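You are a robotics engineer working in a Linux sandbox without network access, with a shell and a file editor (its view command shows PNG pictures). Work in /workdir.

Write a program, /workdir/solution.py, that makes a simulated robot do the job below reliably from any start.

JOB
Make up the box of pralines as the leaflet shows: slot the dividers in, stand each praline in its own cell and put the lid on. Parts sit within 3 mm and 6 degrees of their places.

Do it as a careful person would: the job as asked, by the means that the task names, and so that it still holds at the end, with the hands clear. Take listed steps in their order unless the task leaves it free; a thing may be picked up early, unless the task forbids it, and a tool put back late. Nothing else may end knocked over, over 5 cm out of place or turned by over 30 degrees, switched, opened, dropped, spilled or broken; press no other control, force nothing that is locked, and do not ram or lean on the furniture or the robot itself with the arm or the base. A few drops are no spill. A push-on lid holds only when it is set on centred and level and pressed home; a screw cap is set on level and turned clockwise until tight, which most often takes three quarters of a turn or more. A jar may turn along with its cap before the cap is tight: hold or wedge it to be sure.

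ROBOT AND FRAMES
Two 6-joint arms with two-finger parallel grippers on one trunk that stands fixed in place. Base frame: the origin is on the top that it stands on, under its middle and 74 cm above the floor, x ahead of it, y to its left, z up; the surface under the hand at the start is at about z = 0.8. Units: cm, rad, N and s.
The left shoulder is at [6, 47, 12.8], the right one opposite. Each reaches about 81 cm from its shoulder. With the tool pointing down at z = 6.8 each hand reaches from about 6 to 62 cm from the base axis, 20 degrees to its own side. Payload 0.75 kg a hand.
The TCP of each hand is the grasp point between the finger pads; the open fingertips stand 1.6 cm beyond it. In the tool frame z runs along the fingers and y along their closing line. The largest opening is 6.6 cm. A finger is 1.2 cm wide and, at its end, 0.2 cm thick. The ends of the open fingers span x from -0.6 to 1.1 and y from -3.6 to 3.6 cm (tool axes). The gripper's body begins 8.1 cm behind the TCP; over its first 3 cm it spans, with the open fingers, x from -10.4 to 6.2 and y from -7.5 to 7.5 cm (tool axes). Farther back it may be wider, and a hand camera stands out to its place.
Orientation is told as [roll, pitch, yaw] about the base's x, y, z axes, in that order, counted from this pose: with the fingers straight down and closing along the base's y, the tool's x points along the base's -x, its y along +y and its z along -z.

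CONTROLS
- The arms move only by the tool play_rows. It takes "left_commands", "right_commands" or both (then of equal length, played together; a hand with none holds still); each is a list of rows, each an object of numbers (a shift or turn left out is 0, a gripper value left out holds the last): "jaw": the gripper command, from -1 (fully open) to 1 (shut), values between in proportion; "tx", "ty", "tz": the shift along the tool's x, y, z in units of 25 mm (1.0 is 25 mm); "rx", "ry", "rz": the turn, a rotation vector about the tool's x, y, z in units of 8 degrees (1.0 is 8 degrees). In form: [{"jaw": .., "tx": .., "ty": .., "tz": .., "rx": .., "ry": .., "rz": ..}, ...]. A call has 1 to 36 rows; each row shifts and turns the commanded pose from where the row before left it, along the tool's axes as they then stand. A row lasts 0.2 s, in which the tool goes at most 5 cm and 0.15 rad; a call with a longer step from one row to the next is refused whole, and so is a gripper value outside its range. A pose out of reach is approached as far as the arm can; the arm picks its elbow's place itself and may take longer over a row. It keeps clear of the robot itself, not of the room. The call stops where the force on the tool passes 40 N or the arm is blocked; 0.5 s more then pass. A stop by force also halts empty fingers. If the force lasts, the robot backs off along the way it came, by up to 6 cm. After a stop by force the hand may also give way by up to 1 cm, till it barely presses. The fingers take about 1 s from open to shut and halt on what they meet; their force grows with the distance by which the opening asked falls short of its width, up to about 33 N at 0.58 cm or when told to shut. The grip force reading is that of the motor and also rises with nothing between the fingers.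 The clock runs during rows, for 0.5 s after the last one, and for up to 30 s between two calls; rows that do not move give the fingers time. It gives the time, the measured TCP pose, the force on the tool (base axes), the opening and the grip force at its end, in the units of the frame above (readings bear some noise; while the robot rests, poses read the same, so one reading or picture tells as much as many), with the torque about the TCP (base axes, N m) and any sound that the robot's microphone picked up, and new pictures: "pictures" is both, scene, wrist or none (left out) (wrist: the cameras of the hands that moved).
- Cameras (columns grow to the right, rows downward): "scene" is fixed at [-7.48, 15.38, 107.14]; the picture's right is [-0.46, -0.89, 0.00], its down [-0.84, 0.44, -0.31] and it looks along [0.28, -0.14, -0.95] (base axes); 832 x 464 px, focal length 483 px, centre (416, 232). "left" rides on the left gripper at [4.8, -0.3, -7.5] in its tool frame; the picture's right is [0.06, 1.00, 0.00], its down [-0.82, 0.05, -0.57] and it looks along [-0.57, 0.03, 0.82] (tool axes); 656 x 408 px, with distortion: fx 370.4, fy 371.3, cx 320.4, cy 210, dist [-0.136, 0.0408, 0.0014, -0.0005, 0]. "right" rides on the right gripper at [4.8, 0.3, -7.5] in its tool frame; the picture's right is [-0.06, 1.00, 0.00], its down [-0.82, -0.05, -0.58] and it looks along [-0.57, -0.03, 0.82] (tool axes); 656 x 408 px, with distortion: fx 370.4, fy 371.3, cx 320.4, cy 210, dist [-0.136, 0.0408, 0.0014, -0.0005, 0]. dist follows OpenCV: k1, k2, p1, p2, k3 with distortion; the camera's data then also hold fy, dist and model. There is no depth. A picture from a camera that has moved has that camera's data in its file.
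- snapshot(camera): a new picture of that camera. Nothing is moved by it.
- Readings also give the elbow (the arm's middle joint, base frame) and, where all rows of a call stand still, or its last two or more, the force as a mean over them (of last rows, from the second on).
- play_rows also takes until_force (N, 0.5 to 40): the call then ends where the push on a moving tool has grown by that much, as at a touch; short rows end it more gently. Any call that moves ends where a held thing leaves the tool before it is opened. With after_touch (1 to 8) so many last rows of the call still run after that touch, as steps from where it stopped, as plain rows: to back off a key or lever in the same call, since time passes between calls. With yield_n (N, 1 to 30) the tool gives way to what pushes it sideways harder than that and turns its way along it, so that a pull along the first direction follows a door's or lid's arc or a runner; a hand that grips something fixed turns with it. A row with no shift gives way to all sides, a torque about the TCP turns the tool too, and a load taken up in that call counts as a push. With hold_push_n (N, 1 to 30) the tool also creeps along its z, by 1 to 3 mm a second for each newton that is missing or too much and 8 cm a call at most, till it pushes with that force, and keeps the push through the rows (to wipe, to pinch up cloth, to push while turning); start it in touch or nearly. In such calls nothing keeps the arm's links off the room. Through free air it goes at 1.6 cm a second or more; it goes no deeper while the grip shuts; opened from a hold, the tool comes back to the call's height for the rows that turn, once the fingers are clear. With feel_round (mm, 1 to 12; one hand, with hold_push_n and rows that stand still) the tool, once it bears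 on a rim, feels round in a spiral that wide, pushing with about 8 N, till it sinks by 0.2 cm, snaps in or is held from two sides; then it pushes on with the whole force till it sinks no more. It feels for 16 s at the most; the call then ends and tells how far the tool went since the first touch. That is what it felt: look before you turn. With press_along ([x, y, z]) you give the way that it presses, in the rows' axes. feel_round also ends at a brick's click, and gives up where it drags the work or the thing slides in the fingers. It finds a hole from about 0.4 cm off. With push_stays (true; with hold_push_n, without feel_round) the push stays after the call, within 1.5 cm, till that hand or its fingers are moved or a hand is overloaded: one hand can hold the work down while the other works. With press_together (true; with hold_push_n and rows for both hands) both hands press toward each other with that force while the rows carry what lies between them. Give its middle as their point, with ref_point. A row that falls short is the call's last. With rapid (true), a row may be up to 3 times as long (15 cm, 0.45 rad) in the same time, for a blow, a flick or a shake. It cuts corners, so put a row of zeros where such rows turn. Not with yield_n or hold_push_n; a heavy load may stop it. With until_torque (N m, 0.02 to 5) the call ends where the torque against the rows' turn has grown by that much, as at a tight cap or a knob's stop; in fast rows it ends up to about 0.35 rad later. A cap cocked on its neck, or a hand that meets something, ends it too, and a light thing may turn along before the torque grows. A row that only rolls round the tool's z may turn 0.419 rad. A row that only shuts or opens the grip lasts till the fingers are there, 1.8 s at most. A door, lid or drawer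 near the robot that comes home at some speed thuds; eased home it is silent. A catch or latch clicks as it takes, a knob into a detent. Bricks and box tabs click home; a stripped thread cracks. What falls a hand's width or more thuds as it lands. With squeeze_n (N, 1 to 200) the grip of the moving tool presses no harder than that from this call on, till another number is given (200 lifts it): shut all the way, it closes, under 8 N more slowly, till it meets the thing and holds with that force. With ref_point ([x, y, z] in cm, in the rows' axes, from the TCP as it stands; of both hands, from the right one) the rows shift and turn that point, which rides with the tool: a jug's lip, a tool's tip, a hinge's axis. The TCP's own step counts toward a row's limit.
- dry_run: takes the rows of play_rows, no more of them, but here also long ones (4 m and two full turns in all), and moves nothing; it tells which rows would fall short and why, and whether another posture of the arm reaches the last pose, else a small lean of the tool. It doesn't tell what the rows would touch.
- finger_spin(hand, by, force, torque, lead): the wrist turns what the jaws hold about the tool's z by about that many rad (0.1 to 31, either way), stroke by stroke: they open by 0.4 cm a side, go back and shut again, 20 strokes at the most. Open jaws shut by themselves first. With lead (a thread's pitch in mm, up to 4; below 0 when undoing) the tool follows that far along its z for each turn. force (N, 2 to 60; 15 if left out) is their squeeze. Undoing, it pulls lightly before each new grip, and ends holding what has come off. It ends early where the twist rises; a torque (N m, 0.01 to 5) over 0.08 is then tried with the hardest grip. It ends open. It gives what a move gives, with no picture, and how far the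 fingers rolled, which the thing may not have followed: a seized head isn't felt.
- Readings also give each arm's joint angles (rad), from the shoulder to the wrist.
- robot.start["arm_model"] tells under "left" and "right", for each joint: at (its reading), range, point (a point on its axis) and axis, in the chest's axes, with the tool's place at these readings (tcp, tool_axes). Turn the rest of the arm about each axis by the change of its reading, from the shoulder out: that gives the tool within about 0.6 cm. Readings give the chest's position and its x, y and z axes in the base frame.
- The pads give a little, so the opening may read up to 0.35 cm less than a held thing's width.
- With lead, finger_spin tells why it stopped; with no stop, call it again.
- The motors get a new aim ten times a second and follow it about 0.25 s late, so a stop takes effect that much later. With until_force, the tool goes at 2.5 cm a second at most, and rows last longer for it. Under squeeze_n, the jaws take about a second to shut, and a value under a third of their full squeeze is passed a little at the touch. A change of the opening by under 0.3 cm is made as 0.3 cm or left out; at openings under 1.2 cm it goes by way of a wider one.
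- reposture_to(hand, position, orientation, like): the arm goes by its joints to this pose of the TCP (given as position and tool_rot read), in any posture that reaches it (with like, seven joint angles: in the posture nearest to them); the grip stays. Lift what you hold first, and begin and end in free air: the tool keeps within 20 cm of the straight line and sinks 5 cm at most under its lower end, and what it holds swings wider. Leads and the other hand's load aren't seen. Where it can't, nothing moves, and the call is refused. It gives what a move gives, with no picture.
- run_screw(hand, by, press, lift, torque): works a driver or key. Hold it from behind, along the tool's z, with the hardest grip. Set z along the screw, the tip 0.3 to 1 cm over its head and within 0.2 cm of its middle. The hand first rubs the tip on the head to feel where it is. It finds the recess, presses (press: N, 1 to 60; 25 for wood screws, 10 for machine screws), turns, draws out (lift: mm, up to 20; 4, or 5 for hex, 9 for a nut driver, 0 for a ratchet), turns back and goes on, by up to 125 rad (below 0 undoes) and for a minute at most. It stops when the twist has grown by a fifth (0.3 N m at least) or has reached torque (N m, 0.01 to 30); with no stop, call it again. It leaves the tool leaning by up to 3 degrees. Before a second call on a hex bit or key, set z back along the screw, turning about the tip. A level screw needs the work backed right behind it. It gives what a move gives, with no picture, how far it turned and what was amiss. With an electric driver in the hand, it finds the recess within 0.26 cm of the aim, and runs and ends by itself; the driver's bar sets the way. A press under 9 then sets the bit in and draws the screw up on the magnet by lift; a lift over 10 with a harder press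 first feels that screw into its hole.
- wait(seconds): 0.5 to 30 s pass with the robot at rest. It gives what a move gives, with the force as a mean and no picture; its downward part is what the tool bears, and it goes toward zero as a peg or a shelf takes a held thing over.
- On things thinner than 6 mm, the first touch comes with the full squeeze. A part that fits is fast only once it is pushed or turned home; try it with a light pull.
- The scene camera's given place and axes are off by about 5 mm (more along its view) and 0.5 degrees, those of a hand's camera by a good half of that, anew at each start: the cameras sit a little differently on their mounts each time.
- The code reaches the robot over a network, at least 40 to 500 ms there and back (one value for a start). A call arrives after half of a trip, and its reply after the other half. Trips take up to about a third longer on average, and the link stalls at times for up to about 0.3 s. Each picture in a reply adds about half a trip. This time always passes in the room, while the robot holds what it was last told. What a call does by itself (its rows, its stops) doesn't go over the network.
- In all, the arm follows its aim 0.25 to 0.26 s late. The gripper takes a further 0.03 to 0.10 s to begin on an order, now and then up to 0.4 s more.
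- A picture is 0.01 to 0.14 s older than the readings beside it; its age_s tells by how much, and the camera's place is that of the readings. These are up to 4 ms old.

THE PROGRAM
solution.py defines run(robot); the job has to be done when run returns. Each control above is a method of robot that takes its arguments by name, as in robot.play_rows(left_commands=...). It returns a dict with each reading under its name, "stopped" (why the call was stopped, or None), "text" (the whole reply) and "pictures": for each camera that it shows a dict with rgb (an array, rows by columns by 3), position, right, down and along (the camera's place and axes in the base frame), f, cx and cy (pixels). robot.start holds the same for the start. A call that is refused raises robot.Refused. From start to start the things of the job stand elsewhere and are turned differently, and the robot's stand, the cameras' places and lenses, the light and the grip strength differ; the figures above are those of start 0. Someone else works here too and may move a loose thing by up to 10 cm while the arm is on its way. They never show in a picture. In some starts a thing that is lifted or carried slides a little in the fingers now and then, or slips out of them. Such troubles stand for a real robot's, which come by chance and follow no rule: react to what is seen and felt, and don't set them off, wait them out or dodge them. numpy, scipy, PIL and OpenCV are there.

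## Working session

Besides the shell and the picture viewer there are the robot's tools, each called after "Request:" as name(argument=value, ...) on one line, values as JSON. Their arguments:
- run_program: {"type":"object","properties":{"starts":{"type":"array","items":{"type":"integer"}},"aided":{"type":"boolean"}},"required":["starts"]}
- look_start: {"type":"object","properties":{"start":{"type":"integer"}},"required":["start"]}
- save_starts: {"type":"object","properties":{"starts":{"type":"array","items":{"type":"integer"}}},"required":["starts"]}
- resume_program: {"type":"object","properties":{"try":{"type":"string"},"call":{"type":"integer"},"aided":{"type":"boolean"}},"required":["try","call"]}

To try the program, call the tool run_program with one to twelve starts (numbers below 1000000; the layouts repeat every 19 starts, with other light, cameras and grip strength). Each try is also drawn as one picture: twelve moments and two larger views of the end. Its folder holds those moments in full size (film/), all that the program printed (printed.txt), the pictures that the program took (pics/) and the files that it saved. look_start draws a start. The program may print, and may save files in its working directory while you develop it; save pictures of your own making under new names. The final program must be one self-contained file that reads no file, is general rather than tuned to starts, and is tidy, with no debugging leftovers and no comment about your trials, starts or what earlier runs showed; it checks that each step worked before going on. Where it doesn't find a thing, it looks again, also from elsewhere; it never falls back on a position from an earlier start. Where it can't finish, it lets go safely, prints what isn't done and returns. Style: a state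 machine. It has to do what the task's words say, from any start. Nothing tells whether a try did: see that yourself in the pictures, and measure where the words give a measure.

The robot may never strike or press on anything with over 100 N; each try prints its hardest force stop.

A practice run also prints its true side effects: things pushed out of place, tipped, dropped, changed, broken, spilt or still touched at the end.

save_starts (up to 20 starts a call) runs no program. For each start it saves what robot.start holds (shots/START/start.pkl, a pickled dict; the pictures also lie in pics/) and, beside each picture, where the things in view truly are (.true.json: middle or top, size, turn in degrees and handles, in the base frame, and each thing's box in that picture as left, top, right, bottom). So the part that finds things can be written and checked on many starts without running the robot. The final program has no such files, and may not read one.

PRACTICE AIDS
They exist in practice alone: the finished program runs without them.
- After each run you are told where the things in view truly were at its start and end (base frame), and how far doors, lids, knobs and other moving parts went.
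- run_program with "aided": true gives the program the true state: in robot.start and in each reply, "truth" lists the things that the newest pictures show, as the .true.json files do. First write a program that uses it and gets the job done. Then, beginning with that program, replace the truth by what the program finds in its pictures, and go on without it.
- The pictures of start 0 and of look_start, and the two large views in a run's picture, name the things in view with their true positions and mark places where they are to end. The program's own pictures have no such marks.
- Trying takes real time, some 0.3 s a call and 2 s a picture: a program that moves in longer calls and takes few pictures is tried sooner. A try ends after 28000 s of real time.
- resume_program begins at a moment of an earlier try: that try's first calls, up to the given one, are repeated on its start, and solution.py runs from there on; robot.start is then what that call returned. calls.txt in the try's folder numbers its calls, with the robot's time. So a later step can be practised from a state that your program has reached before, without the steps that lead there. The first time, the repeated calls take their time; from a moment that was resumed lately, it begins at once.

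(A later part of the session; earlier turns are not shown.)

```bash
cd /workdir && ls && wc -l src/*.py && cat src/15_debug.py
```

```text
build.py
close.pkl
exp
exp1.py
exp2.py
exp3.py
exp4.py
exp5.py
exp_resume.py
lying.pkl
o1
o2
o3
o4
pics
probe1.pkl
probe2.pkl
room_021_start117.pkl
room_021_start120.pkl
room_021_start125.pkl
room_021_start132.pkl
room_57013.pkl
runs
shots
solution.py
solution_029.py
src
src_019
src_026b
src_027
src_028
src_029
src_034
start0
t1.py
t10.py
t11.py
t12.py
t13.py
t14.py
t15.py
t16.py
t17.py
t18.py
t19.py
t2.py
t20.py
t21.py
t22.py
t23.py
t24.py
t25.py
t26.py
t27.py
t28.py
t29.py
t3.py
t30.py
t31.py
t32.py
t33.py
t34.py
t35.py
t36.py
t37.py
t38.py
t39.py
t4.py
t40.py
t41.py
t5.py
t50.py
t51.py
t52.py
t6.py
t60.py
t61.py
t62.py
t63.py
t64.py
t65.py
t66.py
t67.py
t68.py
t69.py
t7.py
t70.py
t71.py
t72.py
t73.py
t74.py
t8.py
t80.py
t81.py
t9.py
tools
v
   102 src/10_geometry.py
    50 src/15_debug.py
   201 src/20_picture.py
   216 src/30_shapes.py
   281 src/35_pralines.py
   279 src/40_arm.py
    45 src/50_calibration.py
   169 src/60_room.py
   157 src/70_planning.py
   655 src/90_job.py
  2155 total
import pickle, time
np.set_printoptions(suppress=True, linewidth=200, precision=2)
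LOG = []
LAGS = []
STATE = dict(tag="", truth=None, extra={})
def note(*a):
    print(*[round(x, 2) if isinstance(x, float) else x for x in a], flush=True)
def record(picture):
    a = picture.arm
    picture.index = len(LOG)
    LOG.append(dict(tag=STATE["tag"], cam=a.name if a else "scene", data={k: v for k, v in picture.data.items() if k != "rgb"},
                    sum=int(picture.data["rgb"].sum()), joints=picture.joints, opening=picture.opening, truth=STATE["truth"],
                    errors=a.joint_errors.copy() if a else None, mount=a.mount.copy() if a else None, extra=dict(STATE["extra"])))
class Spy:
    def __init__(s, robot):
        s.robot = robot; s.start = robot.start; s.Refused = robot.Refused; s.calls = 0; s.clock = 0; STATE['spy'] = s
    def __getattr__(s, name):
        def call(**k):
            r = getattr(s.robot, name)(**k); s.calls += 1
            if r.get("truth"): STATE["truth"] = r["truth"]
            s.clock = r.get("clock", s.clock)
            return r
        return call
    def save(s):
        pickle.dump(({k: v for k, v in s.start.items() if k != "pictures"}, LOG), open("log.pkl", "wb")); pickle.dump(LAGS, open("lags.pkl", "wb"))
def mm(v): return np.asarray(v) * np.repeat([10, 57.3], 3)
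def saving(run):
    def wrapped(robot):
        try: run(robot)
        finally:
            STATE["spy"].save(); note("calls", STATE["spy"].calls, "clock", STATE["spy"].clock); print(" " * 3000)
    return wrapped
PEEK, DROPS, STOP_AT, MAX_CALLS, HARD = False, 0.35, 99, 2500, False
def hard_squeeze(job, arm):
    if HARD and not STATE.get("hard"):
        STATE["hard"] = f = {21: 200, 26: 16}.get(round(job.room.box[0, 3] / 5 - 0.2) * 5 + 1, 11)
        arm.squeeze(f); arm.play([{}] * 5); note("  HARD", f, arm.opening, arm.grip_force); arm.squeeze(2.5)
def peek(arm, label):
    if PEEK and STATE["truth"] is not None:
        tag = STATE["tag"]; STATE["tag"] = f"peek {label} {tag}"; arm.look(); STATE["tag"] = tag
def test_drop(job, arm, rise, height, load):
    rng = STATE.setdefault("rng", np.random.default_rng(int(abs(job.robot.start["left_position"][0]) * 1000)))
    if not DROPS or not job.holds() or not job.plan.cell or rng.random() > (0.4 if len(load) else DROPS) or STATE.get("dropped", 0) >= 4 + bool(len(load)) or STATE.get("lid dropped"): return
    STATE["dropped"] = STATE.get("dropped", 0) + 1; STATE["lid dropped"] = bool(len(load))
    a, b = arm.pose, shift(z=rise) @ job.plan.goal @ job.grip
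    share = rng.uniform(0.05, 0.95)
    polar = arm.chain.to_polar(a) * (1 - share) + share * arm.chain.to_polar(b); polar[2] = max(polar[2], height)
    arm.travel(job.room.make_way(shift(*rng.uniform(-1.5, 1.5, 2)) @ arm.chain.from_polar(polar), load), height, 2.2, load)
    note("  TEST DROP", job.thing.kind.name, float(share), arm.pose[:3, 3])
    arm.open_to(WIDEST)
```

```bash
cd /workdir && cat src/90_job.py | head -500
```

```text
# ---------------------------------------------------------------- the job

PATIENCE = 24  # so many setbacks and moves by way of the table without progress end the job
SURE = 1000  # the merit of a thing whose place is known
SURVEY = {"left": [(14, 14, 0.3), (36, 4, 0.5), (46, 20, 0.3), (44, 38, 0), (22, 30, 0.3)],
          "right": [(14, -10, -0.3), (36, -6, -0.5), (46, -20, -0.3), (44, -42, 0), (28, -44, 0), (22, -26, -0.3)]}


class Job:
    """The state machine. Each state is a method that does one step and returns the next state, or raises Setback.

    Getting ready: set_up_cameras, find_box, calibrate, survey, find_rack.
    Each divider: post_watch, take_divider, slot_divider, leave_divider.
    Each praline and the lid: choose, inspect (look_around, centre), decide, take, lift, put or put_lid, release.
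    Checks: check_cell (centre), check_box, check_lid.
    """

    def __init__(self, robot):
        self.robot = robot
        self.left, self.right = self.arms = [Arm(robot, "left"), Arm(robot, "right")]
        self.calibration = Calibration(self.arms)
        self.slotted, self.things = [], []  # the dividers that are in, and the loose things that are known
        self.filled, self.unchecked, self.askew = [], [], set()  # cells
        self.box_checked, self.lid_in_way, self.lid_on = True, False, False
        self.surveys = self.setbacks = self.detours = self.centrings = 0
        self.room = self.pictures = self.thing = self.plan = self.grip = self.lid_home = self.at_work = None

    def progress(self):
        return len(self.slotted) + len(self.filled) - len(self.unchecked)

    def recover(self, state, setback):
        """The state to go on from after a setback. A grip that has failed is noted, so that another is tried."""
        print("Setback:", setback)
        if not isinstance(setback, Setback): import traceback; note("VALUE ERROR", traceback.format_exc())  #D
        self.setbacks += 1
        if state in (self.take, self.lift):
            self.room.mishaps.append(self.thing.pose @ self.plan.grip)
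        return getattr(setback, "state", None) or (self.decide if state == self.take else state)

    # ---- looking

    def park(self, arm):
        arm.travel(tool_at((33, 42 * arm.side, 26), 0, 0.1), 18)

    def employ(self, arm):
        """Have the other hand out of the way."""
        self.at_work, other = arm, self.right if arm is self.left else self.left
        if distance(other.pose[:3, 3], (33, 42 * other.side)) > 3 or other.pose[2, 3] < 20:
            self.park(other)

    def glance(self, arm, x, y, twist=0.0):
        """A picture of a place on the table and of all around it, from high up."""
        arm.travel(arm.viewpoint(np.array([x, y, 0.0]), 35, twist, -0.25), 18)
        return arm.look()

    def sight(self, arm, name, shape, view, span=1.0):
        """Look at a fixed thing from a viewpoint and, if it is there, calibrate by it."""
        arm.travel(arm.viewpoint(self.calibration.pose_of(name)[:3, 3] + 2 * UP, *view), 8)
        picture = arm.look()
        pose = invert(picture.pose) @ self.calibration.pose_of(name)
        fit = shape.search(picture, pose, span)
        note(name, arm.name, picture.index, fit.share, fit.agreeing, mm(difference(picture.pose @ fit.pose, self.calibration.pose_of(name))))  #D
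        if fit.share > max(0.62, 0.75 - 0.04 * self.setbacks) and fit.agreeing > 60:
            self.calibration.add(name, picture, fit)
            return True
        return False

    def locate(self, picture, name, shape):
        """The pose of a fixed thing as a hand sees it from where it is now."""
        expected = self.calibration.pose_of(name)
        fit = shape.fit(picture, invert(picture.pose) @ expected, (0.15, 0.006), (6, 4, 3, 2))
        note("  locate", name, picture.index, fit.share, fit.agreeing, mm(difference(picture.arm.pose, picture.pose @ fit.pose @ invert(expected) @ picture.arm.pose))[:3])  #D
        return picture.pose @ fit.pose if fit.agreeing > 25 else expected

    # ---- getting ready

    def set_up_cameras(self):
        """Find how each camera sits on its hand."""
        for arm in self.arms:
            self.park(arm)
            wide = arm.look()
            arm.open_to(1.4)
            arm.mount = fit_mount([wide, arm.look()], arm.mount)
            arm.open_to(WIDEST)
        return self.find_box

    def find_box(self):
        """Look for the box with the scene camera and with the right hand, each time from another place."""
        scene = Picture(self.robot.snapshot(camera="scene")["pictures"]["scene"])
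        record(scene)  #D
        away, angle = min(self.setbacks, 3), 2.4 * self.setbacks
        nearer = self.glance(self.right, 27 + 3 * away * np.cos(angle), 3 + 6 * away * np.sin(angle))
        for patch in sorted(blue_patches(nearer) + blue_patches(scene), key=lambda patch: -patch[3])[:4]:
            note("patch", np.array(patch))  #D
            self.calibration.places["box"] = np.array(patch[:3])
            if self.sight(self.right, "box", BoxShape(), (32, 0, -0.1), 3.5):
                return self.calibrate
        raise Setback("the box was not found")

    def calibrate(self):
        """Find the joint errors of both arms by looking at the box from several sides."""
        for arm in (self.right, self.left):
            seen = arm is self.right or self.sight(arm, "box", BoxShape(), (32, 0, -0.1), 3.5)
            for view in ((27, -0.6, 0), (25, 0.7, 0), (24, 0, 0.3)):
                seen += self.sight(arm, "box", BoxShape(), view, (3.5, 2, 1, 1)[seen])
            if seen < 3:
                raise Setback(f"the {arm.name} hand does not see the box well")
            if arm is self.right:
                self.park(arm)
        return self.survey

    def survey(self):
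        """Look over the whole table with both hands, each time from somewhat different places."""
        STATE["tag"] = "survey"  #D
        self.pictures, swing, aside = [], 0.4 * np.sin(2.2 * self.surveys), 9 * np.sin(1.3 * self.surveys) ** 3
        self.surveys += 1
        for arm in (self.left, self.right):
            self.employ(arm)
            for x, y, twist in SURVEY[arm.name]:
                self.pictures.append(self.glance(arm, x, y + aside * arm.side, twist + swing))
        self.park(self.right)
        self.room = self.left.room = self.right.room = Room(self.pictures, self.calibration.pose_of("box"))
        self.things = self.room.spot(self.pictures)
        self.room.bow = next((thing.place for thing in self.things if thing.kind is LID), None)
        note("things", [(t.kind.name[:2], round(float(t.merit)), t.place[:2].round()) for t in self.things])  #D
        return self.find_rack if len(self.slotted) < len(DIVIDERS) else self.choose

    def find_rack(self):
        """Find the rack of dividers among the wooden things that the survey has shown."""
        box, shape = self.calibration.places["box"], RackShape(DIVIDERS)
        patches = [patch for p in self.pictures for patch in wooden_patches(p) if distance(patch, box) > 15]
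        for patch in sorted(patches, key=lambda patch: distance(patch, box))[:4]:
            self.calibration.places["rack"] = np.r_[patch[:2], box[2]]
            if (self.sight(self.left, "rack", shape, (28, 0, -0.1), 3)
                    and self.sight(self.left, "rack", shape, (22, -0.9, 0))):
                return self.post_watch
        raise Setback("the rack was not found", self.survey)

    # ---- dividers

    def divider_grip(self, divider):
        """The tool's pose in the divider's frame: as upright as the arm's reach allows."""
        slot = shift(z=4) @ self.calibration.pose_of("box") @ divider.in_box
        pinch = 0, -1.0 if divider.long else 0, DIVIDER_HEIGHT - 0.95
        grips = [tool_at(pinch, -np.pi / 2, lean) @ invert(TIPS) for lean in np.radians([0, 8, 16, 24, 30])]
        return next((grip for grip in grips if self.left.chain.reaches(slot @ grip, 2.5)), grips[-1])

    def post_watch(self):
        """Set the right hand where it sees the face of the next dividers and is out of the left one's way."""
        box, long = self.calibration.pose_of("box"), DIVIDERS[len(self.slotted)].long
        work = [shift(z=rise) @ box @ divider.in_box @ self.divider_grip(divider)
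                for divider in DIVIDERS if divider.long == long for rise in (0, divider.show_height + 1)]
        twist = bearing(box[:3, 0]) + (0.7 if long else 1.5) - bearing(box[:3, 3] - self.right.chain.shoulder)
        views = [self.right.viewpoint(box[:3, 3] + 2.5 * UP, gap, twist, 0.25) for gap in range(28, 46)]
        view = next((view for view in views if min(gap_between_hands(view, pose) for pose in work) > 5), views[-1])
        note("watch gap", 28 + [v is view for v in views].index(True))  #D
        self.right.travel(view, 14)
        return self.take_divider

    def take_divider(self):
        """Draw the next divider out of the rack by its upper edge."""
        divider, arm = DIVIDERS[len(self.slotted)], self.left
        STATE["tag"] = f"div{len(self.slotted)}"  #D
        grip = self.divider_grip(divider)
        arm.open_to(1.8)
        arm.travel(shift(z=1.6) @ self.calibration.pose_of("rack") @ divider.in_rack @ grip, 8)
        slot = self.locate(arm.look(), "rack", RackShape(DIVIDERS[len(self.slotted):])) @ divider.in_rack
        arm.approach(slot @ grip, 0.12, 3, UP)
        arm.squeeze(HARDEST)
        note("  grip", arm.opening, arm.grip_force)  #D
        self.grip = to_pose(to_vector(invert(slot) @ arm.pose @ invert(grip)) * [0, 1, 1, 1, 0, 0]) @ grip
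        arm.move(shift(z=3) @ arm.pose, speed=1)
        return self.slot_divider

    def watch_divider(self, divider, box, expected, spans=()):
        """Fit the divider as the right hand sees it, near an expected pose in the box."""
        picture, tool = self.right.look(), invert(box) @ self.left.pose
        seen = invert(picture.pose) @ self.locate(picture, "box", BoxShape(self.slotted))
        fit = fit_divider(picture, seen, self.slotted, divider, expected, tool, spans)  #D
        LOG[-1]["extra"] = dict(box=seen, div=fit.pose, k=len(self.slotted), tool=tool)  #D
        note("  watch", fit.share, fit.agreeing, "slip", mm(to_vector(self.grip @ invert(tool) @ fit.pose))[1:4], "at", mm(to_vector(invert(divider.in_box) @ fit.pose)))  #D
        return fit  #D
        return fit_divider(picture, seen, self.slotted, divider, expected, tool, spans)

    def correct_grip(self, divider, box):
        """See how the divider truly sits in the fingers."""
        expected = invert(box) @ self.left.pose @ invert(self.grip)
        held = self.watch_divider(divider, box, expected, (0.6, 1.5))
        if held.share < 0.45 or held.agreeing < 25:
            state = self.take_divider if self.left.opening < 0.04 else self.slot_divider
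            raise Setback("the divider does not show in the fingers", state)
        slip = to_vector(invert(held.pose) @ expected) * [0, 1, 1, 1, 0, 0]
        self.grip = to_pose(slip * np.where(np.abs(slip) < [1, 0.15, 0.15, 0.008, 1, 1], 0.5, 1)) @ self.grip

    def slot_divider(self):
        """Lead the lower end of the tilted divider into its slot and against the wall, then level the divider down."""
        divider, arm = DIVIDERS[len(self.slotted)], self.left
        box, tilt = self.calibration.pose_of("box"), 0.5 / divider.half_length
        groping = min(0.07 + 0.01 * self.setbacks, 0.13) * np.sin(2.4 * self.setbacks)
        aside = -0.01 - groping if divider.long else 0.05 + groping

        def tool_for(along, height, pitch, slot=divider.in_box):
            return box @ slot @ shift(aside, along, height) @ turn(x=pitch) @ self.grip

        def miss(goal):
            return difference(arm.pose, goal)[:3] @ (box @ divider.in_box)[:3, :3]

        in_view = (divider if divider.long else DIVIDERS[2]).in_box
        arm.travel(tool_for(0.3, divider.show_height, tilt, in_view), min(9, arm.pose[2, 3] + 1))
        box = self.locate(arm.look(), "box", BoxShape(self.slotted))
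        self.correct_grip(divider, box)
        if not divider.long:
            arm.move(tool_for(0.3, 3.5, tilt))
            box = self.locate(arm.look(), "box", BoxShape(self.slotted))
        above, inside = tool_for(0.2, 2.75, tilt), tool_for(-0.2, 1.45, tilt)
        arm.approach(above, origin=unit(difference(above, inside)[:3]))
        arm.move(inside, speed=0.2, trust=0)
        note("  P2", 10 * miss(inside), arm.reply["left_wrist_force"])  #D
        aside -= 0.8 * miss(inside)[0]
        arm.move(tool_for(-0.22, 0.95, 0.8 * tilt), tool_for(-0.03, 0.45, 0), speed=0.2, trust=0)
        note("  P3", 10 * (miss(tool_for(-0.03, 0.45, 0)) + [aside, 0, 0]), arm.reply["left_wrist_force"])  #D
        if miss(tool_for(0, 0.45, 0))[2] < 0.35:
            arm.move(tool_for(0.03, -0.45, 0), speed=0.25, trust=0)
            arm.bear_down(14 if miss(tool_for(0, 0, 0))[2] > 0.1 else 9)
        note("  P4", mm(to_vector(invert(box @ divider.in_box) @ arm.pose @ invert(self.grip))), arm.reply["left_wrist_force"])  #D
        if miss(tool_for(0, 0, 0))[2] < 0.5 and self.gap_under(divider, box) < 0.8:
            arm.open_to(1.3)
            if self.gap_under(divider, box) < 0.24:
                return self.leave_divider
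            arm.squeeze(HARDEST)
        arm.move(tool_for(0, 3.3, 0), speed=0.6, trust=0)
        raise Setback("the divider did not go into its slots")

    def gap_under(self, divider, box):
        """How far the higher end of a divider in its slots is seen to be over the floor of the box."""
        fit = self.watch_divider(divider, box, divider.in_box)
        offset = to_vector(invert(divider.in_box) @ fit.pose)
        return offset[2] + abs(offset[3]) * divider.half_length if fit.share > 0.4 else np.inf

    def leave_divider(self):
        """Draw the open fingers off a divider that was seen to be down in its slots."""
        divider = DIVIDERS[len(self.slotted)]
        self.left.move(shift(z=4) @ self.left.pose, speed=1)
        self.slotted.append(divider)
        if len(self.slotted) == len(DIVIDERS):
            return self.choose
        return self.take_divider if DIVIDERS[len(self.slotted)].long == divider.long else self.post_watch

    # ---- pralines and lid

    def seat(self, cell):
        """The pose of what belongs in a cell, or of the lid."""
        if cell == ON_TOP:
            return self.room.box @ shift(z=LID.seat_height) @ turn(z=np.pi / 2)
        return self.room.box @ shift(*cell, PATTERN[cell].seat_height)

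    def seat_under(self, praline):
        """The pose that a praline would have in the middle of the cell nearest to it."""
        seats = [self.room.box @ shift(*cell, praline.kind.seat_height) for cell in PATTERN]
        return min(seats, key=lambda seat: distance(seat[:3, 3], praline.place))

    def needs_centring(self):
        """Whether the thing is a praline that stands in a cell, off its middle, and has not been pushed too often."""
        seat = self.seat_under(self.thing)
        return (self.thing.kind is not LID and stands_in(self.thing, seat) and self.centrings < 6
                and not is_centred(self.thing, seat, 0.18 + 0.01 * self.centrings))

    def free_seats(self, kind):
        """Where a thing of a kind is wanted, by cell. A lid that is in the way is first laid back where it was."""
        if kind is LID:
            return {None: self.lid_home} if self.lid_in_way else {ON_TOP: self.seat(ON_TOP)}
        return {cell: self.seat(cell) for cell in PATTERN if PATTERN[cell] is kind and cell not in self.filled}

    def seated(self):
        return [Thing(PATTERN[cell], self.seat(cell)) for cell in self.filled]

    def fill(self, cell):
        self.filled.append(cell)
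        self.unchecked.append(cell)
        self.box_checked &= len(self.filled) < len(PATTERN)

    def see_box(self, picture, *held):
        """The box as it shows in a picture, with all that is in it and with things held over it."""
        pralines = [apply(invert(self.room.box), thing.place) for thing in self.seated() + list(held)]
        return self.locate(picture, "box", BoxShape(self.slotted, pralines))

    def look_at(self, arm, place):
        """A picture of a place; at the box it is anchored to the box."""
        picture = arm.look()
        if self.room.at_box(place):
            picture.anchor(self.see_box(picture), self.room.box)
            LOG[-1]["anchor"] = picture.box, picture.correction  #D
        return picture

    def close_views(self, arm, place, back):
        """Three poses from which a hand sees a place, from as different sides as are handy."""
        outward, drawn_back = bearing(place - arm.chain.shoulder), shift(back - 5.5, 0, -back)
        views = [(tool_at(place, outward + twist, lean) @ drawn_back, 0.04 * twist ** 2 + 0.5 * lean ** 2)
                 for twist, lean in product(np.linspace(-1.6, 1.6, 9), (-0.2, 0, 0.2, 0.4, 0.55))]
        views = [(pose, cost) for pose, cost in views if arm.chain.reaches(pose) and self.room.is_clear(pose)]
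        if not views:
            lean = 0.1 if distance(place, arm.chain.shoulder) > 30 else -0.7
            return [arm.viewpoint(place, 2 * back + 12, twist, lean) for twist in (0, -0.6, 0.6)]
        rays = unit(np.array([place - (pose @ arm.mount)[:3, 3] for pose, _ in views]))
        costs = np.array([cost + 0.1 * max(0, 4 - arm.chain.body_gap(pose)) + 0.3 * self.room.mishaps_near(pose)
                          for pose, cost in views])
        chosen = [costs.argmin()]
        while len(chosen) < 3:
            chosen.append((np.linalg.norm(rays[:, None] - rays[chosen], axis=2).min(1).clip(0, 0.45) - costs).argmax())
        return [views[k][0] for k in chosen]

    def study(self, place, back=7, arm=None):
        """Three pictures of a place from close by, with the hand last used unless the other is much nearer."""
        arm = arm or min(self.arms, key=lambda arm: distance(arm.chain.shoulder, place) - 20 * (arm is self.at_work))
        self.employ(arm)
        arm.open_to(WIDEST)
        pictures = []
        for view in self.close_views(arm, place, back):
            arm.travel(view, 8.5 + 3 * self.lid_in_way)
            pictures.append(self.look_at(arm, place))
        return pictures

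    def confirm(self, pictures, spotted):
        """The loose things that are truly where some were spotted."""
        found = [search_body(pictures, thing.kind, self.room.guesses(thing)) for thing in spotted]
        note("  confirm", pictures[0].index, [(t.kind.name[:2], round(float(t.merit), 1), t.place, round(np.degrees(tilt_of(t.pose)))) for t in found])  #D
        return surest([thing for thing in found if thing.place[2] > 0.6
                       and thing.merit * thing.colour_share(pictures) > 0.7 * thing.kind.least_merit
                       and all(np.linalg.norm(thing.place - other.place) > 1.5 for other in self.seated())])

    def plan_move(self, arms):
        others = [other for other in self.things if distance(other.place, self.thing.place) > 2.2]
        planner = Planner(self.room, self.arms, self.thing, others, 4 + 2 * self.detours)
        return best_plan(plan for arm in arms for plan in planner.plans(arm, self.free_seats(self.thing.kind)))

    def choose(self):
        """Check the box wherever there is doubt; else pick what to fetch next, in the leaflet's order."""
        if not self.lid_in_way and (self.unchecked or not self.box_checked):
            return self.check_cell if self.unchecked else self.check_box
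        kind = LID if self.lid_in_way else next(kind for kind in PRALINES + [LID] if self.free_seats(kind))
        alike = [thing for thing in self.things if thing.kind is kind]
        self.thing = max(alike, key=lambda thing: thing.merit, default=Thing(kind, np.eye(4)))
        if not alike:
            self.box_checked = kind is LID
            raise Setback(f"no {kind.name} is in sight", self.survey)
        return self.inspect

    def inspect(self):
        """Look at the chosen thing from close by, with the hand that is likely to move it."""
        kind, place = self.thing.kind, self.thing.place
        STATE["tag"] = f"inspect {kind.name}"  #D
        self.things = [thing for thing in self.things if thing is not self.thing]
        rough = self.plan_move(self.arms)
        if rough is None:
            note("  unreachable", place, float(self.thing.merit))  #D
            raise Setback(f"a {kind.name} is out of reach", self.choose)
        pictures = self.study(place, 12 if kind is LID else 7, rough.arm)
        spotted = self.room.spot(pictures, self.seated())
        outside = [thing for thing in spotted if not self.room.at_box(thing.place)]
        near = [thing for thing in spotted
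                if distance(thing.place, place) < 6 and (thing.kind is kind or thing in outside)]
        if not any(thing.kind is kind and distance(thing.place, place) < 0.8 for thing in near):
            near.append(Thing(kind, shift(*place)))
        near = self.confirm(pictures, near)
        note("  expected", place)  #D
        alike = [thing for thing in near if thing.kind is kind]
        if not alike:
            raise Setback(f"the {kind.name} is not where it was", self.look_around)
        self.thing = min(alike, key=lambda thing: distance(thing.place, place))
        for cell, seat in self.free_seats(kind).items():
            if cell in PATTERN and stands_in(self.thing, seat):
                self.fill(cell)
                return self.choose
        self.things = distinct([self.thing] + near + self.things + outside)
        return self.centre if self.needs_centring() else self.decide

    def look_around(self):
        """Look for things around the place where one was missed."""
        arm, place = self.at_work, self.thing.place
        arm.travel(arm.viewpoint(place, 32, 0, -0.25), 8.5)
        elsewhere = [thing for thing in self.room.spot([arm.look()]) if distance(thing.place, place) > 2]
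        self.things = distinct(elsewhere + self.things)
        return self.choose

    def decide(self):
        """Plan the thing's move, with the hand that has looked at it if that can do it."""
        self.centrings = 0
        plan = self.plan_move([self.at_work]) or self.plan_move(self.arms)
        if plan is None:
            self.thing.merit = 0
            raise Setback(f"no way was found to move the {self.thing.kind.name}", self.choose)
        self.plan = plan
        note("  plan", plan.arm.name, float(plan.cost), plan.cell, plan.goal[:3, 3], "open", float(plan.opening), np.degrees([tilt_of(plan.goal)]), [np.degrees(plan.arm.chain.to_polar(x @ plan.grip)[3:]) for x in (self.thing.pose, plan.goal)])  #D
        return self.take

    def holds(self):
        arm = self.plan.arm
        return arm.taken_at is not None and 1.5 < arm.opening < 2 * self.thing.kind.body.radius + 0.6

    def take(self):
        """See that the thing is still in its place, and grip it gently."""
        arm, kind = self.plan.arm, self.thing.kind
        STATE["tag"] = f"take {kind.name}"  #D
        self.employ(arm)
        arm.open_to(self.plan.opening)
        arm.travel(shift(z=3) @ self.thing.pose @ self.plan.grip, 7.5)
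        picture = self.look_at(arm, self.thing.place)
        leeway = 0.3, 0.3, 0.05, 0.002, 0.002, 0.002 if kind in ROUND else 0.05
        seen = refine_body([picture], kind, [self.thing.pose], leeway)
        note("  before", len(LOG) - 1, float(seen.merit), mm(difference(seen.pose, self.thing.pose)))  #D
        LOG[-1]["extra"] = dict(kind=kind.name, pose=seen.pose)  #D
        if seen.merit < 0.5 * kind.least_merit:
            raise Setback(f"the {kind.name} has moved", self.inspect)
        pose = invert(picture.correction) @ seen.pose
        if kind is LID and self.lid_home is None:
            self.lid_home = stood_up(pose)
        arm.approach(pose @ self.plan.grip, *((0.1, 3) if picture.box is None else (0.05, 5)))
        arm.squeeze(kind.squeeze)
        note("  grip", arm.opening, arm.grip_force, "tips", (picture.correction @ arm.pose @ TIPS)[2, 3])  #D
        hard_squeeze(self, arm)  #D
        self.grip = invert(pose) @ arm.pose
        self.grip = self.grip @ shift(y=invert(self.grip)[1, 3])
        self.grip[:3, :3] = self.plan.grip[:3, :3]
        return self.lift

    def lift(self):
        """Raise the thing a little, and see that it stays in the fingers."""
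        arm, kind = self.plan.arm, self.thing.kind
        if self.holds():
            arm.move(shift(z=3) @ arm.taken_at, speed=1)
        if not self.holds():
            arm.open_to(self.plan.opening)
            arm.lift_off()
            raise Setback(f"the fingers do not hold the {kind.name}", self.inspect)
        self.things = [thing for thing in self.things if thing is not self.thing]
        self.box_checked &= kind is LID or not self.room.at_box(self.thing.place)
        return self.put_lid if kind is LID else self.put

    def hover(self, rise, height, load=()):
        """Carry the thing to some way over its goal; give a picture of it, and its pose if it has not slid."""
        arm, kind = self.plan.arm, self.thing.kind
        test_drop(self, arm, rise, height, load)  #D
        if self.holds():
            arm.travel(shift(z=rise) @ self.plan.goal @ self.grip, height, 2.2, load)
        if not self.holds():
            arm.open_to(WIDEST)
            self.box_checked, self.lid_in_way = False, kind is LID
            raise Setback(f"the {kind.name} slipped out of the fingers", self.survey)
        return arm.look(), arm.pose @ invert(self.grip)

    def turn_back(self):
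        """Change the plan so that the thing is set down where it came from."""
        self.plan.goal, self.plan.cell = shift(z=0.25) @ self.thing.pose, None
        raise Setback(f"the {self.thing.kind.name} has slid in the fingers")

    def put(self):
        """Lower the praline to the table, or as deep into its cell as the fingers fit between the dividers."""
        arm, kind, cell, goal = self.plan.arm, self.thing.kind, self.plan.cell, self.plan.goal
        STATE["tag"] = f"put {kind.name}"  #D
        picture, expected = self.hover(3, 8)
        held = refine_body([picture], kind, [expected], (0.06, 0.06, 0.3, 0.002, 0.002, 0.002))
        note("  held", picture.index, float(held.merit), arm.opening, mm(difference(held.pose, expected)))  #D
        LOG[-1]["extra"] = dict(kind=kind.name, pose=held.pose)  #D
        if cell and kind is not CHERRY and tilt_of(search_body([picture], kind, [held.place]).pose) > 0.25:
            self.turn_back()
        if held.merit > 0.35 * kind.least_merit:
            self.grip = invert(held.pose) @ arm.pose
        rise = max(0.1, self.room.least_rise(goal @ self.grip, arm.opening + 0.1))
        if cell:
            goal = self.see_box(picture, held) @ invert(self.room.box) @ goal
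        arm.approach(shift(z=rise + 0.45) @ goal @ self.grip, 0.06 if cell else 0.15)
        arm.move(shift(z=rise) @ goal @ self.grip, speed=0.25, trust=0)
        note("  down", float(rise), mm(difference(arm.pose, shift(z=rise) @ goal @ self.grip))[:3], arm.reply[f"{arm.name}_wrist_force"])  #D
        peek(arm, "low")  #D
        return self.release

    def put_lid(self):
        """Lower the lid straight onto the box, or onto the table, and press it lightly."""
        arm, goal = self.plan.arm, self.plan.goal
        STATE["tag"] = "put lid"  #D
        picture, expected = self.hover(4.5, 11, apply(invert(self.grip), LID_OUTLINE))
        turned = [expected @ turn(z=yaw) for yaw, in lattice((0.3, 0.05))]
        held = refine_body([picture], LID, turned, (0.15, 0.15, 0.15, 0.03, 0.03, 0.06), 0)
        note("  held", picture.index, float(held.merit), arm.opening, mm(difference(held.pose, expected)))  #D
        LOG[-1]["extra"] = dict(kind=LID.name, pose=held.pose)  #D
        slid = difference(held.pose, expected)
        if self.plan.cell and (held.merit < LID.least_merit or np.hypot(*slid[3:5]) > 0.09):
            self.turn_back()
        if held.merit > LID.least_merit:
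            self.grip = invert(nudge(expected, slid * [1, 1, 1, 0, 0, 1])) @ arm.pose
        if self.plan.cell:
            goal = self.see_box(picture) @ invert(self.room.box) @ goal
        arm.approach(shift(z=2.5) @ goal @ self.grip, origin=1.4 * UP)
        arm.move(shift(z=-0.25) @ goal @ self.grip, speed=0.3, trust=0)
        note("  lid", mm(difference(arm.pose, goal @ self.grip)), arm.reply[f"{arm.name}_wrist_force"])  #D
        return self.release

    def release(self):
        """Let go of the thing, and note where it now is."""
        arm, kind, cell = self.plan.arm, self.thing.kind, self.plan.cell
```

```bash
cd /workdir && sed -n 500,660p src/90_job.py
```

```text
        arm, kind, cell = self.plan.arm, self.thing.kind, self.plan.cell
        arm.open_to(arm.opening + (0.34 if cell in PATTERN else 1.2))
        peek(arm, "open")  #D
        arm.lift_off()
        if cell == ON_TOP:
            return self.check_lid
        if cell:
            self.fill(cell)
        else:
            self.things.append(Thing(kind, stood_up(self.plan.goal), SURE))
            self.lid_in_way = False
            self.detours += 1
        return self.choose

    # ---- checks

    def check_cell(self):
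        """See that a praline stands upright in the middle of its cell."""
        cell = self.unchecked[-1]
        kind, seat = PATTERN[cell], self.seat(cell)
        STATE["tag"] = f"check {kind.name}"  #D
        self.thing = search_body(self.study(seat[:3, 3]), kind, [seat[:3, 3]])
        LOG[-1]["extra"] = dict(kind=kind.name, pose=self.thing.pose, cell=cell)  #D
        note("  CELL", kind.name, cell, len(LOG) - 1, float(self.thing.merit), mm(offset_from(seat, self.thing)), np.array(STATE["rival"]))  #D
        if self.needs_centring():
            return self.centre
        self.unchecked.pop()
        self.centrings = 0
        if not stands_in(self.thing, seat):
            self.filled.remove(cell)
            self.box_checked = False
            raise Setback(f"a {kind.name} does not stand in its cell", self.choose)
        self.askew.discard(cell)
        if not is_centred(self.thing, seat, 0.29):
            self.askew.add(cell)
        return self.choose

    def centre(self):
        """Push a praline into the middle of its cell, to stay or to be gripped, by closing the fingers on its top."""
        kind, seat = self.thing.kind, self.seat_under(self.thing)
        look_again = self.check_cell if self.unchecked else self.inspect
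        STATE["tag"] = f"centre {kind.name}"  #D
        self.centrings += 1
        offset = offset_from(seat, self.thing)
        across = bearing(seat[:3, 0]) + bearing(offset) - (0 if kind in ROUND else wrap(bearing(offset), np.pi / 2))
        play = 2 * np.hypot(*offset[:2]) + (0.4 if kind in ROUND else 0.85)
        opening = kind.body.width(self.thing.pose, turn(z=across)[:3, 0]) + play
        planner = Planner(self.room, self.arms, Thing(kind, seat))
        plan = best_plan(plan for arm in self.arms for plan in planner.pinches(arm, across, opening))
        if plan is None:
            return look_again
        self.plan, arm = plan, plan.arm
        rise = self.room.least_rise(seat @ plan.grip, opening)
        self.employ(arm)
        arm.open_to(opening)
        arm.travel(shift(z=3) @ seat @ plan.grip, 8)
        arm.approach(invert(self.look_at(arm, seat[:3, 3]).correction) @ shift(z=rise) @ seat @ plan.grip, 0.06)
        peek(arm, "around")  #D
        arm.squeeze(kind.squeeze)
        note("  centre", arm.name, float(rise), arm.opening, arm.grip_force)  #D
        peek(arm, "pinched")  #D
        arm.open_to(arm.opening + 0.5)
        arm.lift_off()
        return look_again

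    def check_box(self):
        """See that all that was put into the box is still in its place, and that nothing else has got into it."""
        STATE["tag"] = "check box"  #D
        pictures = self.study(self.room.box[:3, 3] + RIM * UP, 12)
        spotted = [thing for thing in self.room.spot(pictures, self.seated())
                   if thing.kind is not LID and self.room.at_box(thing.place)]
        strays = [Thing(stray.kind, stray.pose, SURE) for stray in self.confirm(pictures, spotted)]
        strays += [Thing(self.thing.kind, self.seat(cell), SURE) for cell in PATTERN
                   if cell not in self.filled and not self.room.is_empty(cell, pictures)]
        self.things = distinct(strays + self.things)
        for cell in self.filled:
            seen = search_body(pictures, PATTERN[cell], [self.seat(cell)[:3, 3]])
            note("  AUDIT", PATTERN[cell].name, cell, pictures[0].index, float(seen.merit), mm(offset_from(self.seat(cell), seen)), np.array(STATE["rival"]))  #D
            if not (stands_in(seen, self.seat(cell)) and is_centred(seen, self.seat(cell), 0.2)):
                self.unchecked.append(cell)
        self.box_checked = True
        return self.choose

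    def check_lid(self):
        """See that the lid is down on the box, square and in the middle, and that the pralines are still in place."""
        STATE["tag"] = "check lid"  #D
        seat = self.seat(ON_TOP)
        pictures = self.study(seat[:3, 3], 12)
        lid = search_body(pictures, LID, [seat[:3, 3]])
        note("  LID", len(LOG) - 3, float(lid.merit), mm(offset_from(seat, lid)), np.array(STATE["rival"]))  #D
        shaken = sum(has_shifted(praline, pictures) for praline in self.seated()) >= 3
        if stands_in(lid, seat) and is_centred(lid, seat, 0.24) and offset_from(seat, lid)[2] < 0.3 and not shaken:
            self.lid_on = True
            return None
        self.lid_in_way = shaken or lid.merit < LID.least_merit or distance(lid.place, seat[:3, 3]) > 1
        self.box_checked = not self.lid_in_way
        self.things = [lid]
        raise Setback("pralines have shifted under the lid" if shaken else "the lid does not sit well", self.choose)

    def finish(self):
        """Set down what is still held, clear the hands and tell what is not done."""
        for arm in self.arms:
            try:
                if arm.taken_at is not None:
                    arm.travel(shift(z=0.3) @ arm.taken_at, 11, 2.2)
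                    arm.open_to(arm.opening + 0.6)
                    arm.lift_off()
                self.park(arm)
            except Setback as setback:
                print(setback)
        counts = {"dividers not slotted in": len(DIVIDERS) - len(self.slotted),
                  "pralines not in their cells": len(PATTERN) - len(self.filled),
                  "pralines not seen to be in the middle of their cells": len(self.askew.union(self.unchecked)),
                  "lid not on": int(not self.lid_on)}
        missing = [f"{what}: {count}" for what, count in counts.items() if count]
        print("Not done: " + "; ".join(missing) if missing else "The box is made up.")


def offset_from(seat, thing):
    """How a thing is shifted and turned from a seat, leaving out turns that make no difference to it."""
    offset = to_vector(invert(seat) @ stood_up(thing.pose))
    offset[5] = 0 if thing.kind in ROUND else wrap(offset[5], np.pi if thing.kind is LID else np.pi / 2)
    return offset


def stands_in(thing, seat):
    return (thing.merit > 0.7 * thing.kind.least_merit and tilt_of(thing.pose) < UPRIGHT
            and np.linalg.norm(thing.place - seat[:3, 3]) < 1.1)


def is_centred(thing, seat, tolerance):
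    offset = offset_from(seat, thing)
    return np.hypot(*offset[:2]) < tolerance and abs(offset[5]) < 0.3 * tolerance


def has_shifted(praline, pictures):
    """Whether a praline shows clearly, and off the middle of its cell."""
    seen = refine_body(pictures, praline.kind, [praline.pose], (1, 1, 0.1, 0.002, 0.002, 0.05), 0.6)
    return stands_in(seen, praline.pose) and not is_centred(seen, praline.pose, 0.27)


def run(robot):
    robot = Spy(robot)  #D
    job = Job(robot)
    state, progress = job.set_up_cameras, 0
    while state and job.setbacks + job.detours < PATIENCE:
        try:
            note("STATE", state.__name__, robot.calls, robot.clock)  #D
            if job.progress() >= STOP_AT or robot.calls > MAX_CALLS: break  #D
            state = state()
        except (Setback, ValueError) as setback:  # a fit that has nothing to go by raises ValueError
            state = job.recover(state, setback)
        if job.progress() > progress:
            progress, job.setbacks, job.detours = job.progress(), 0, 0
    job.finish()
run = saving(run)  #D
```

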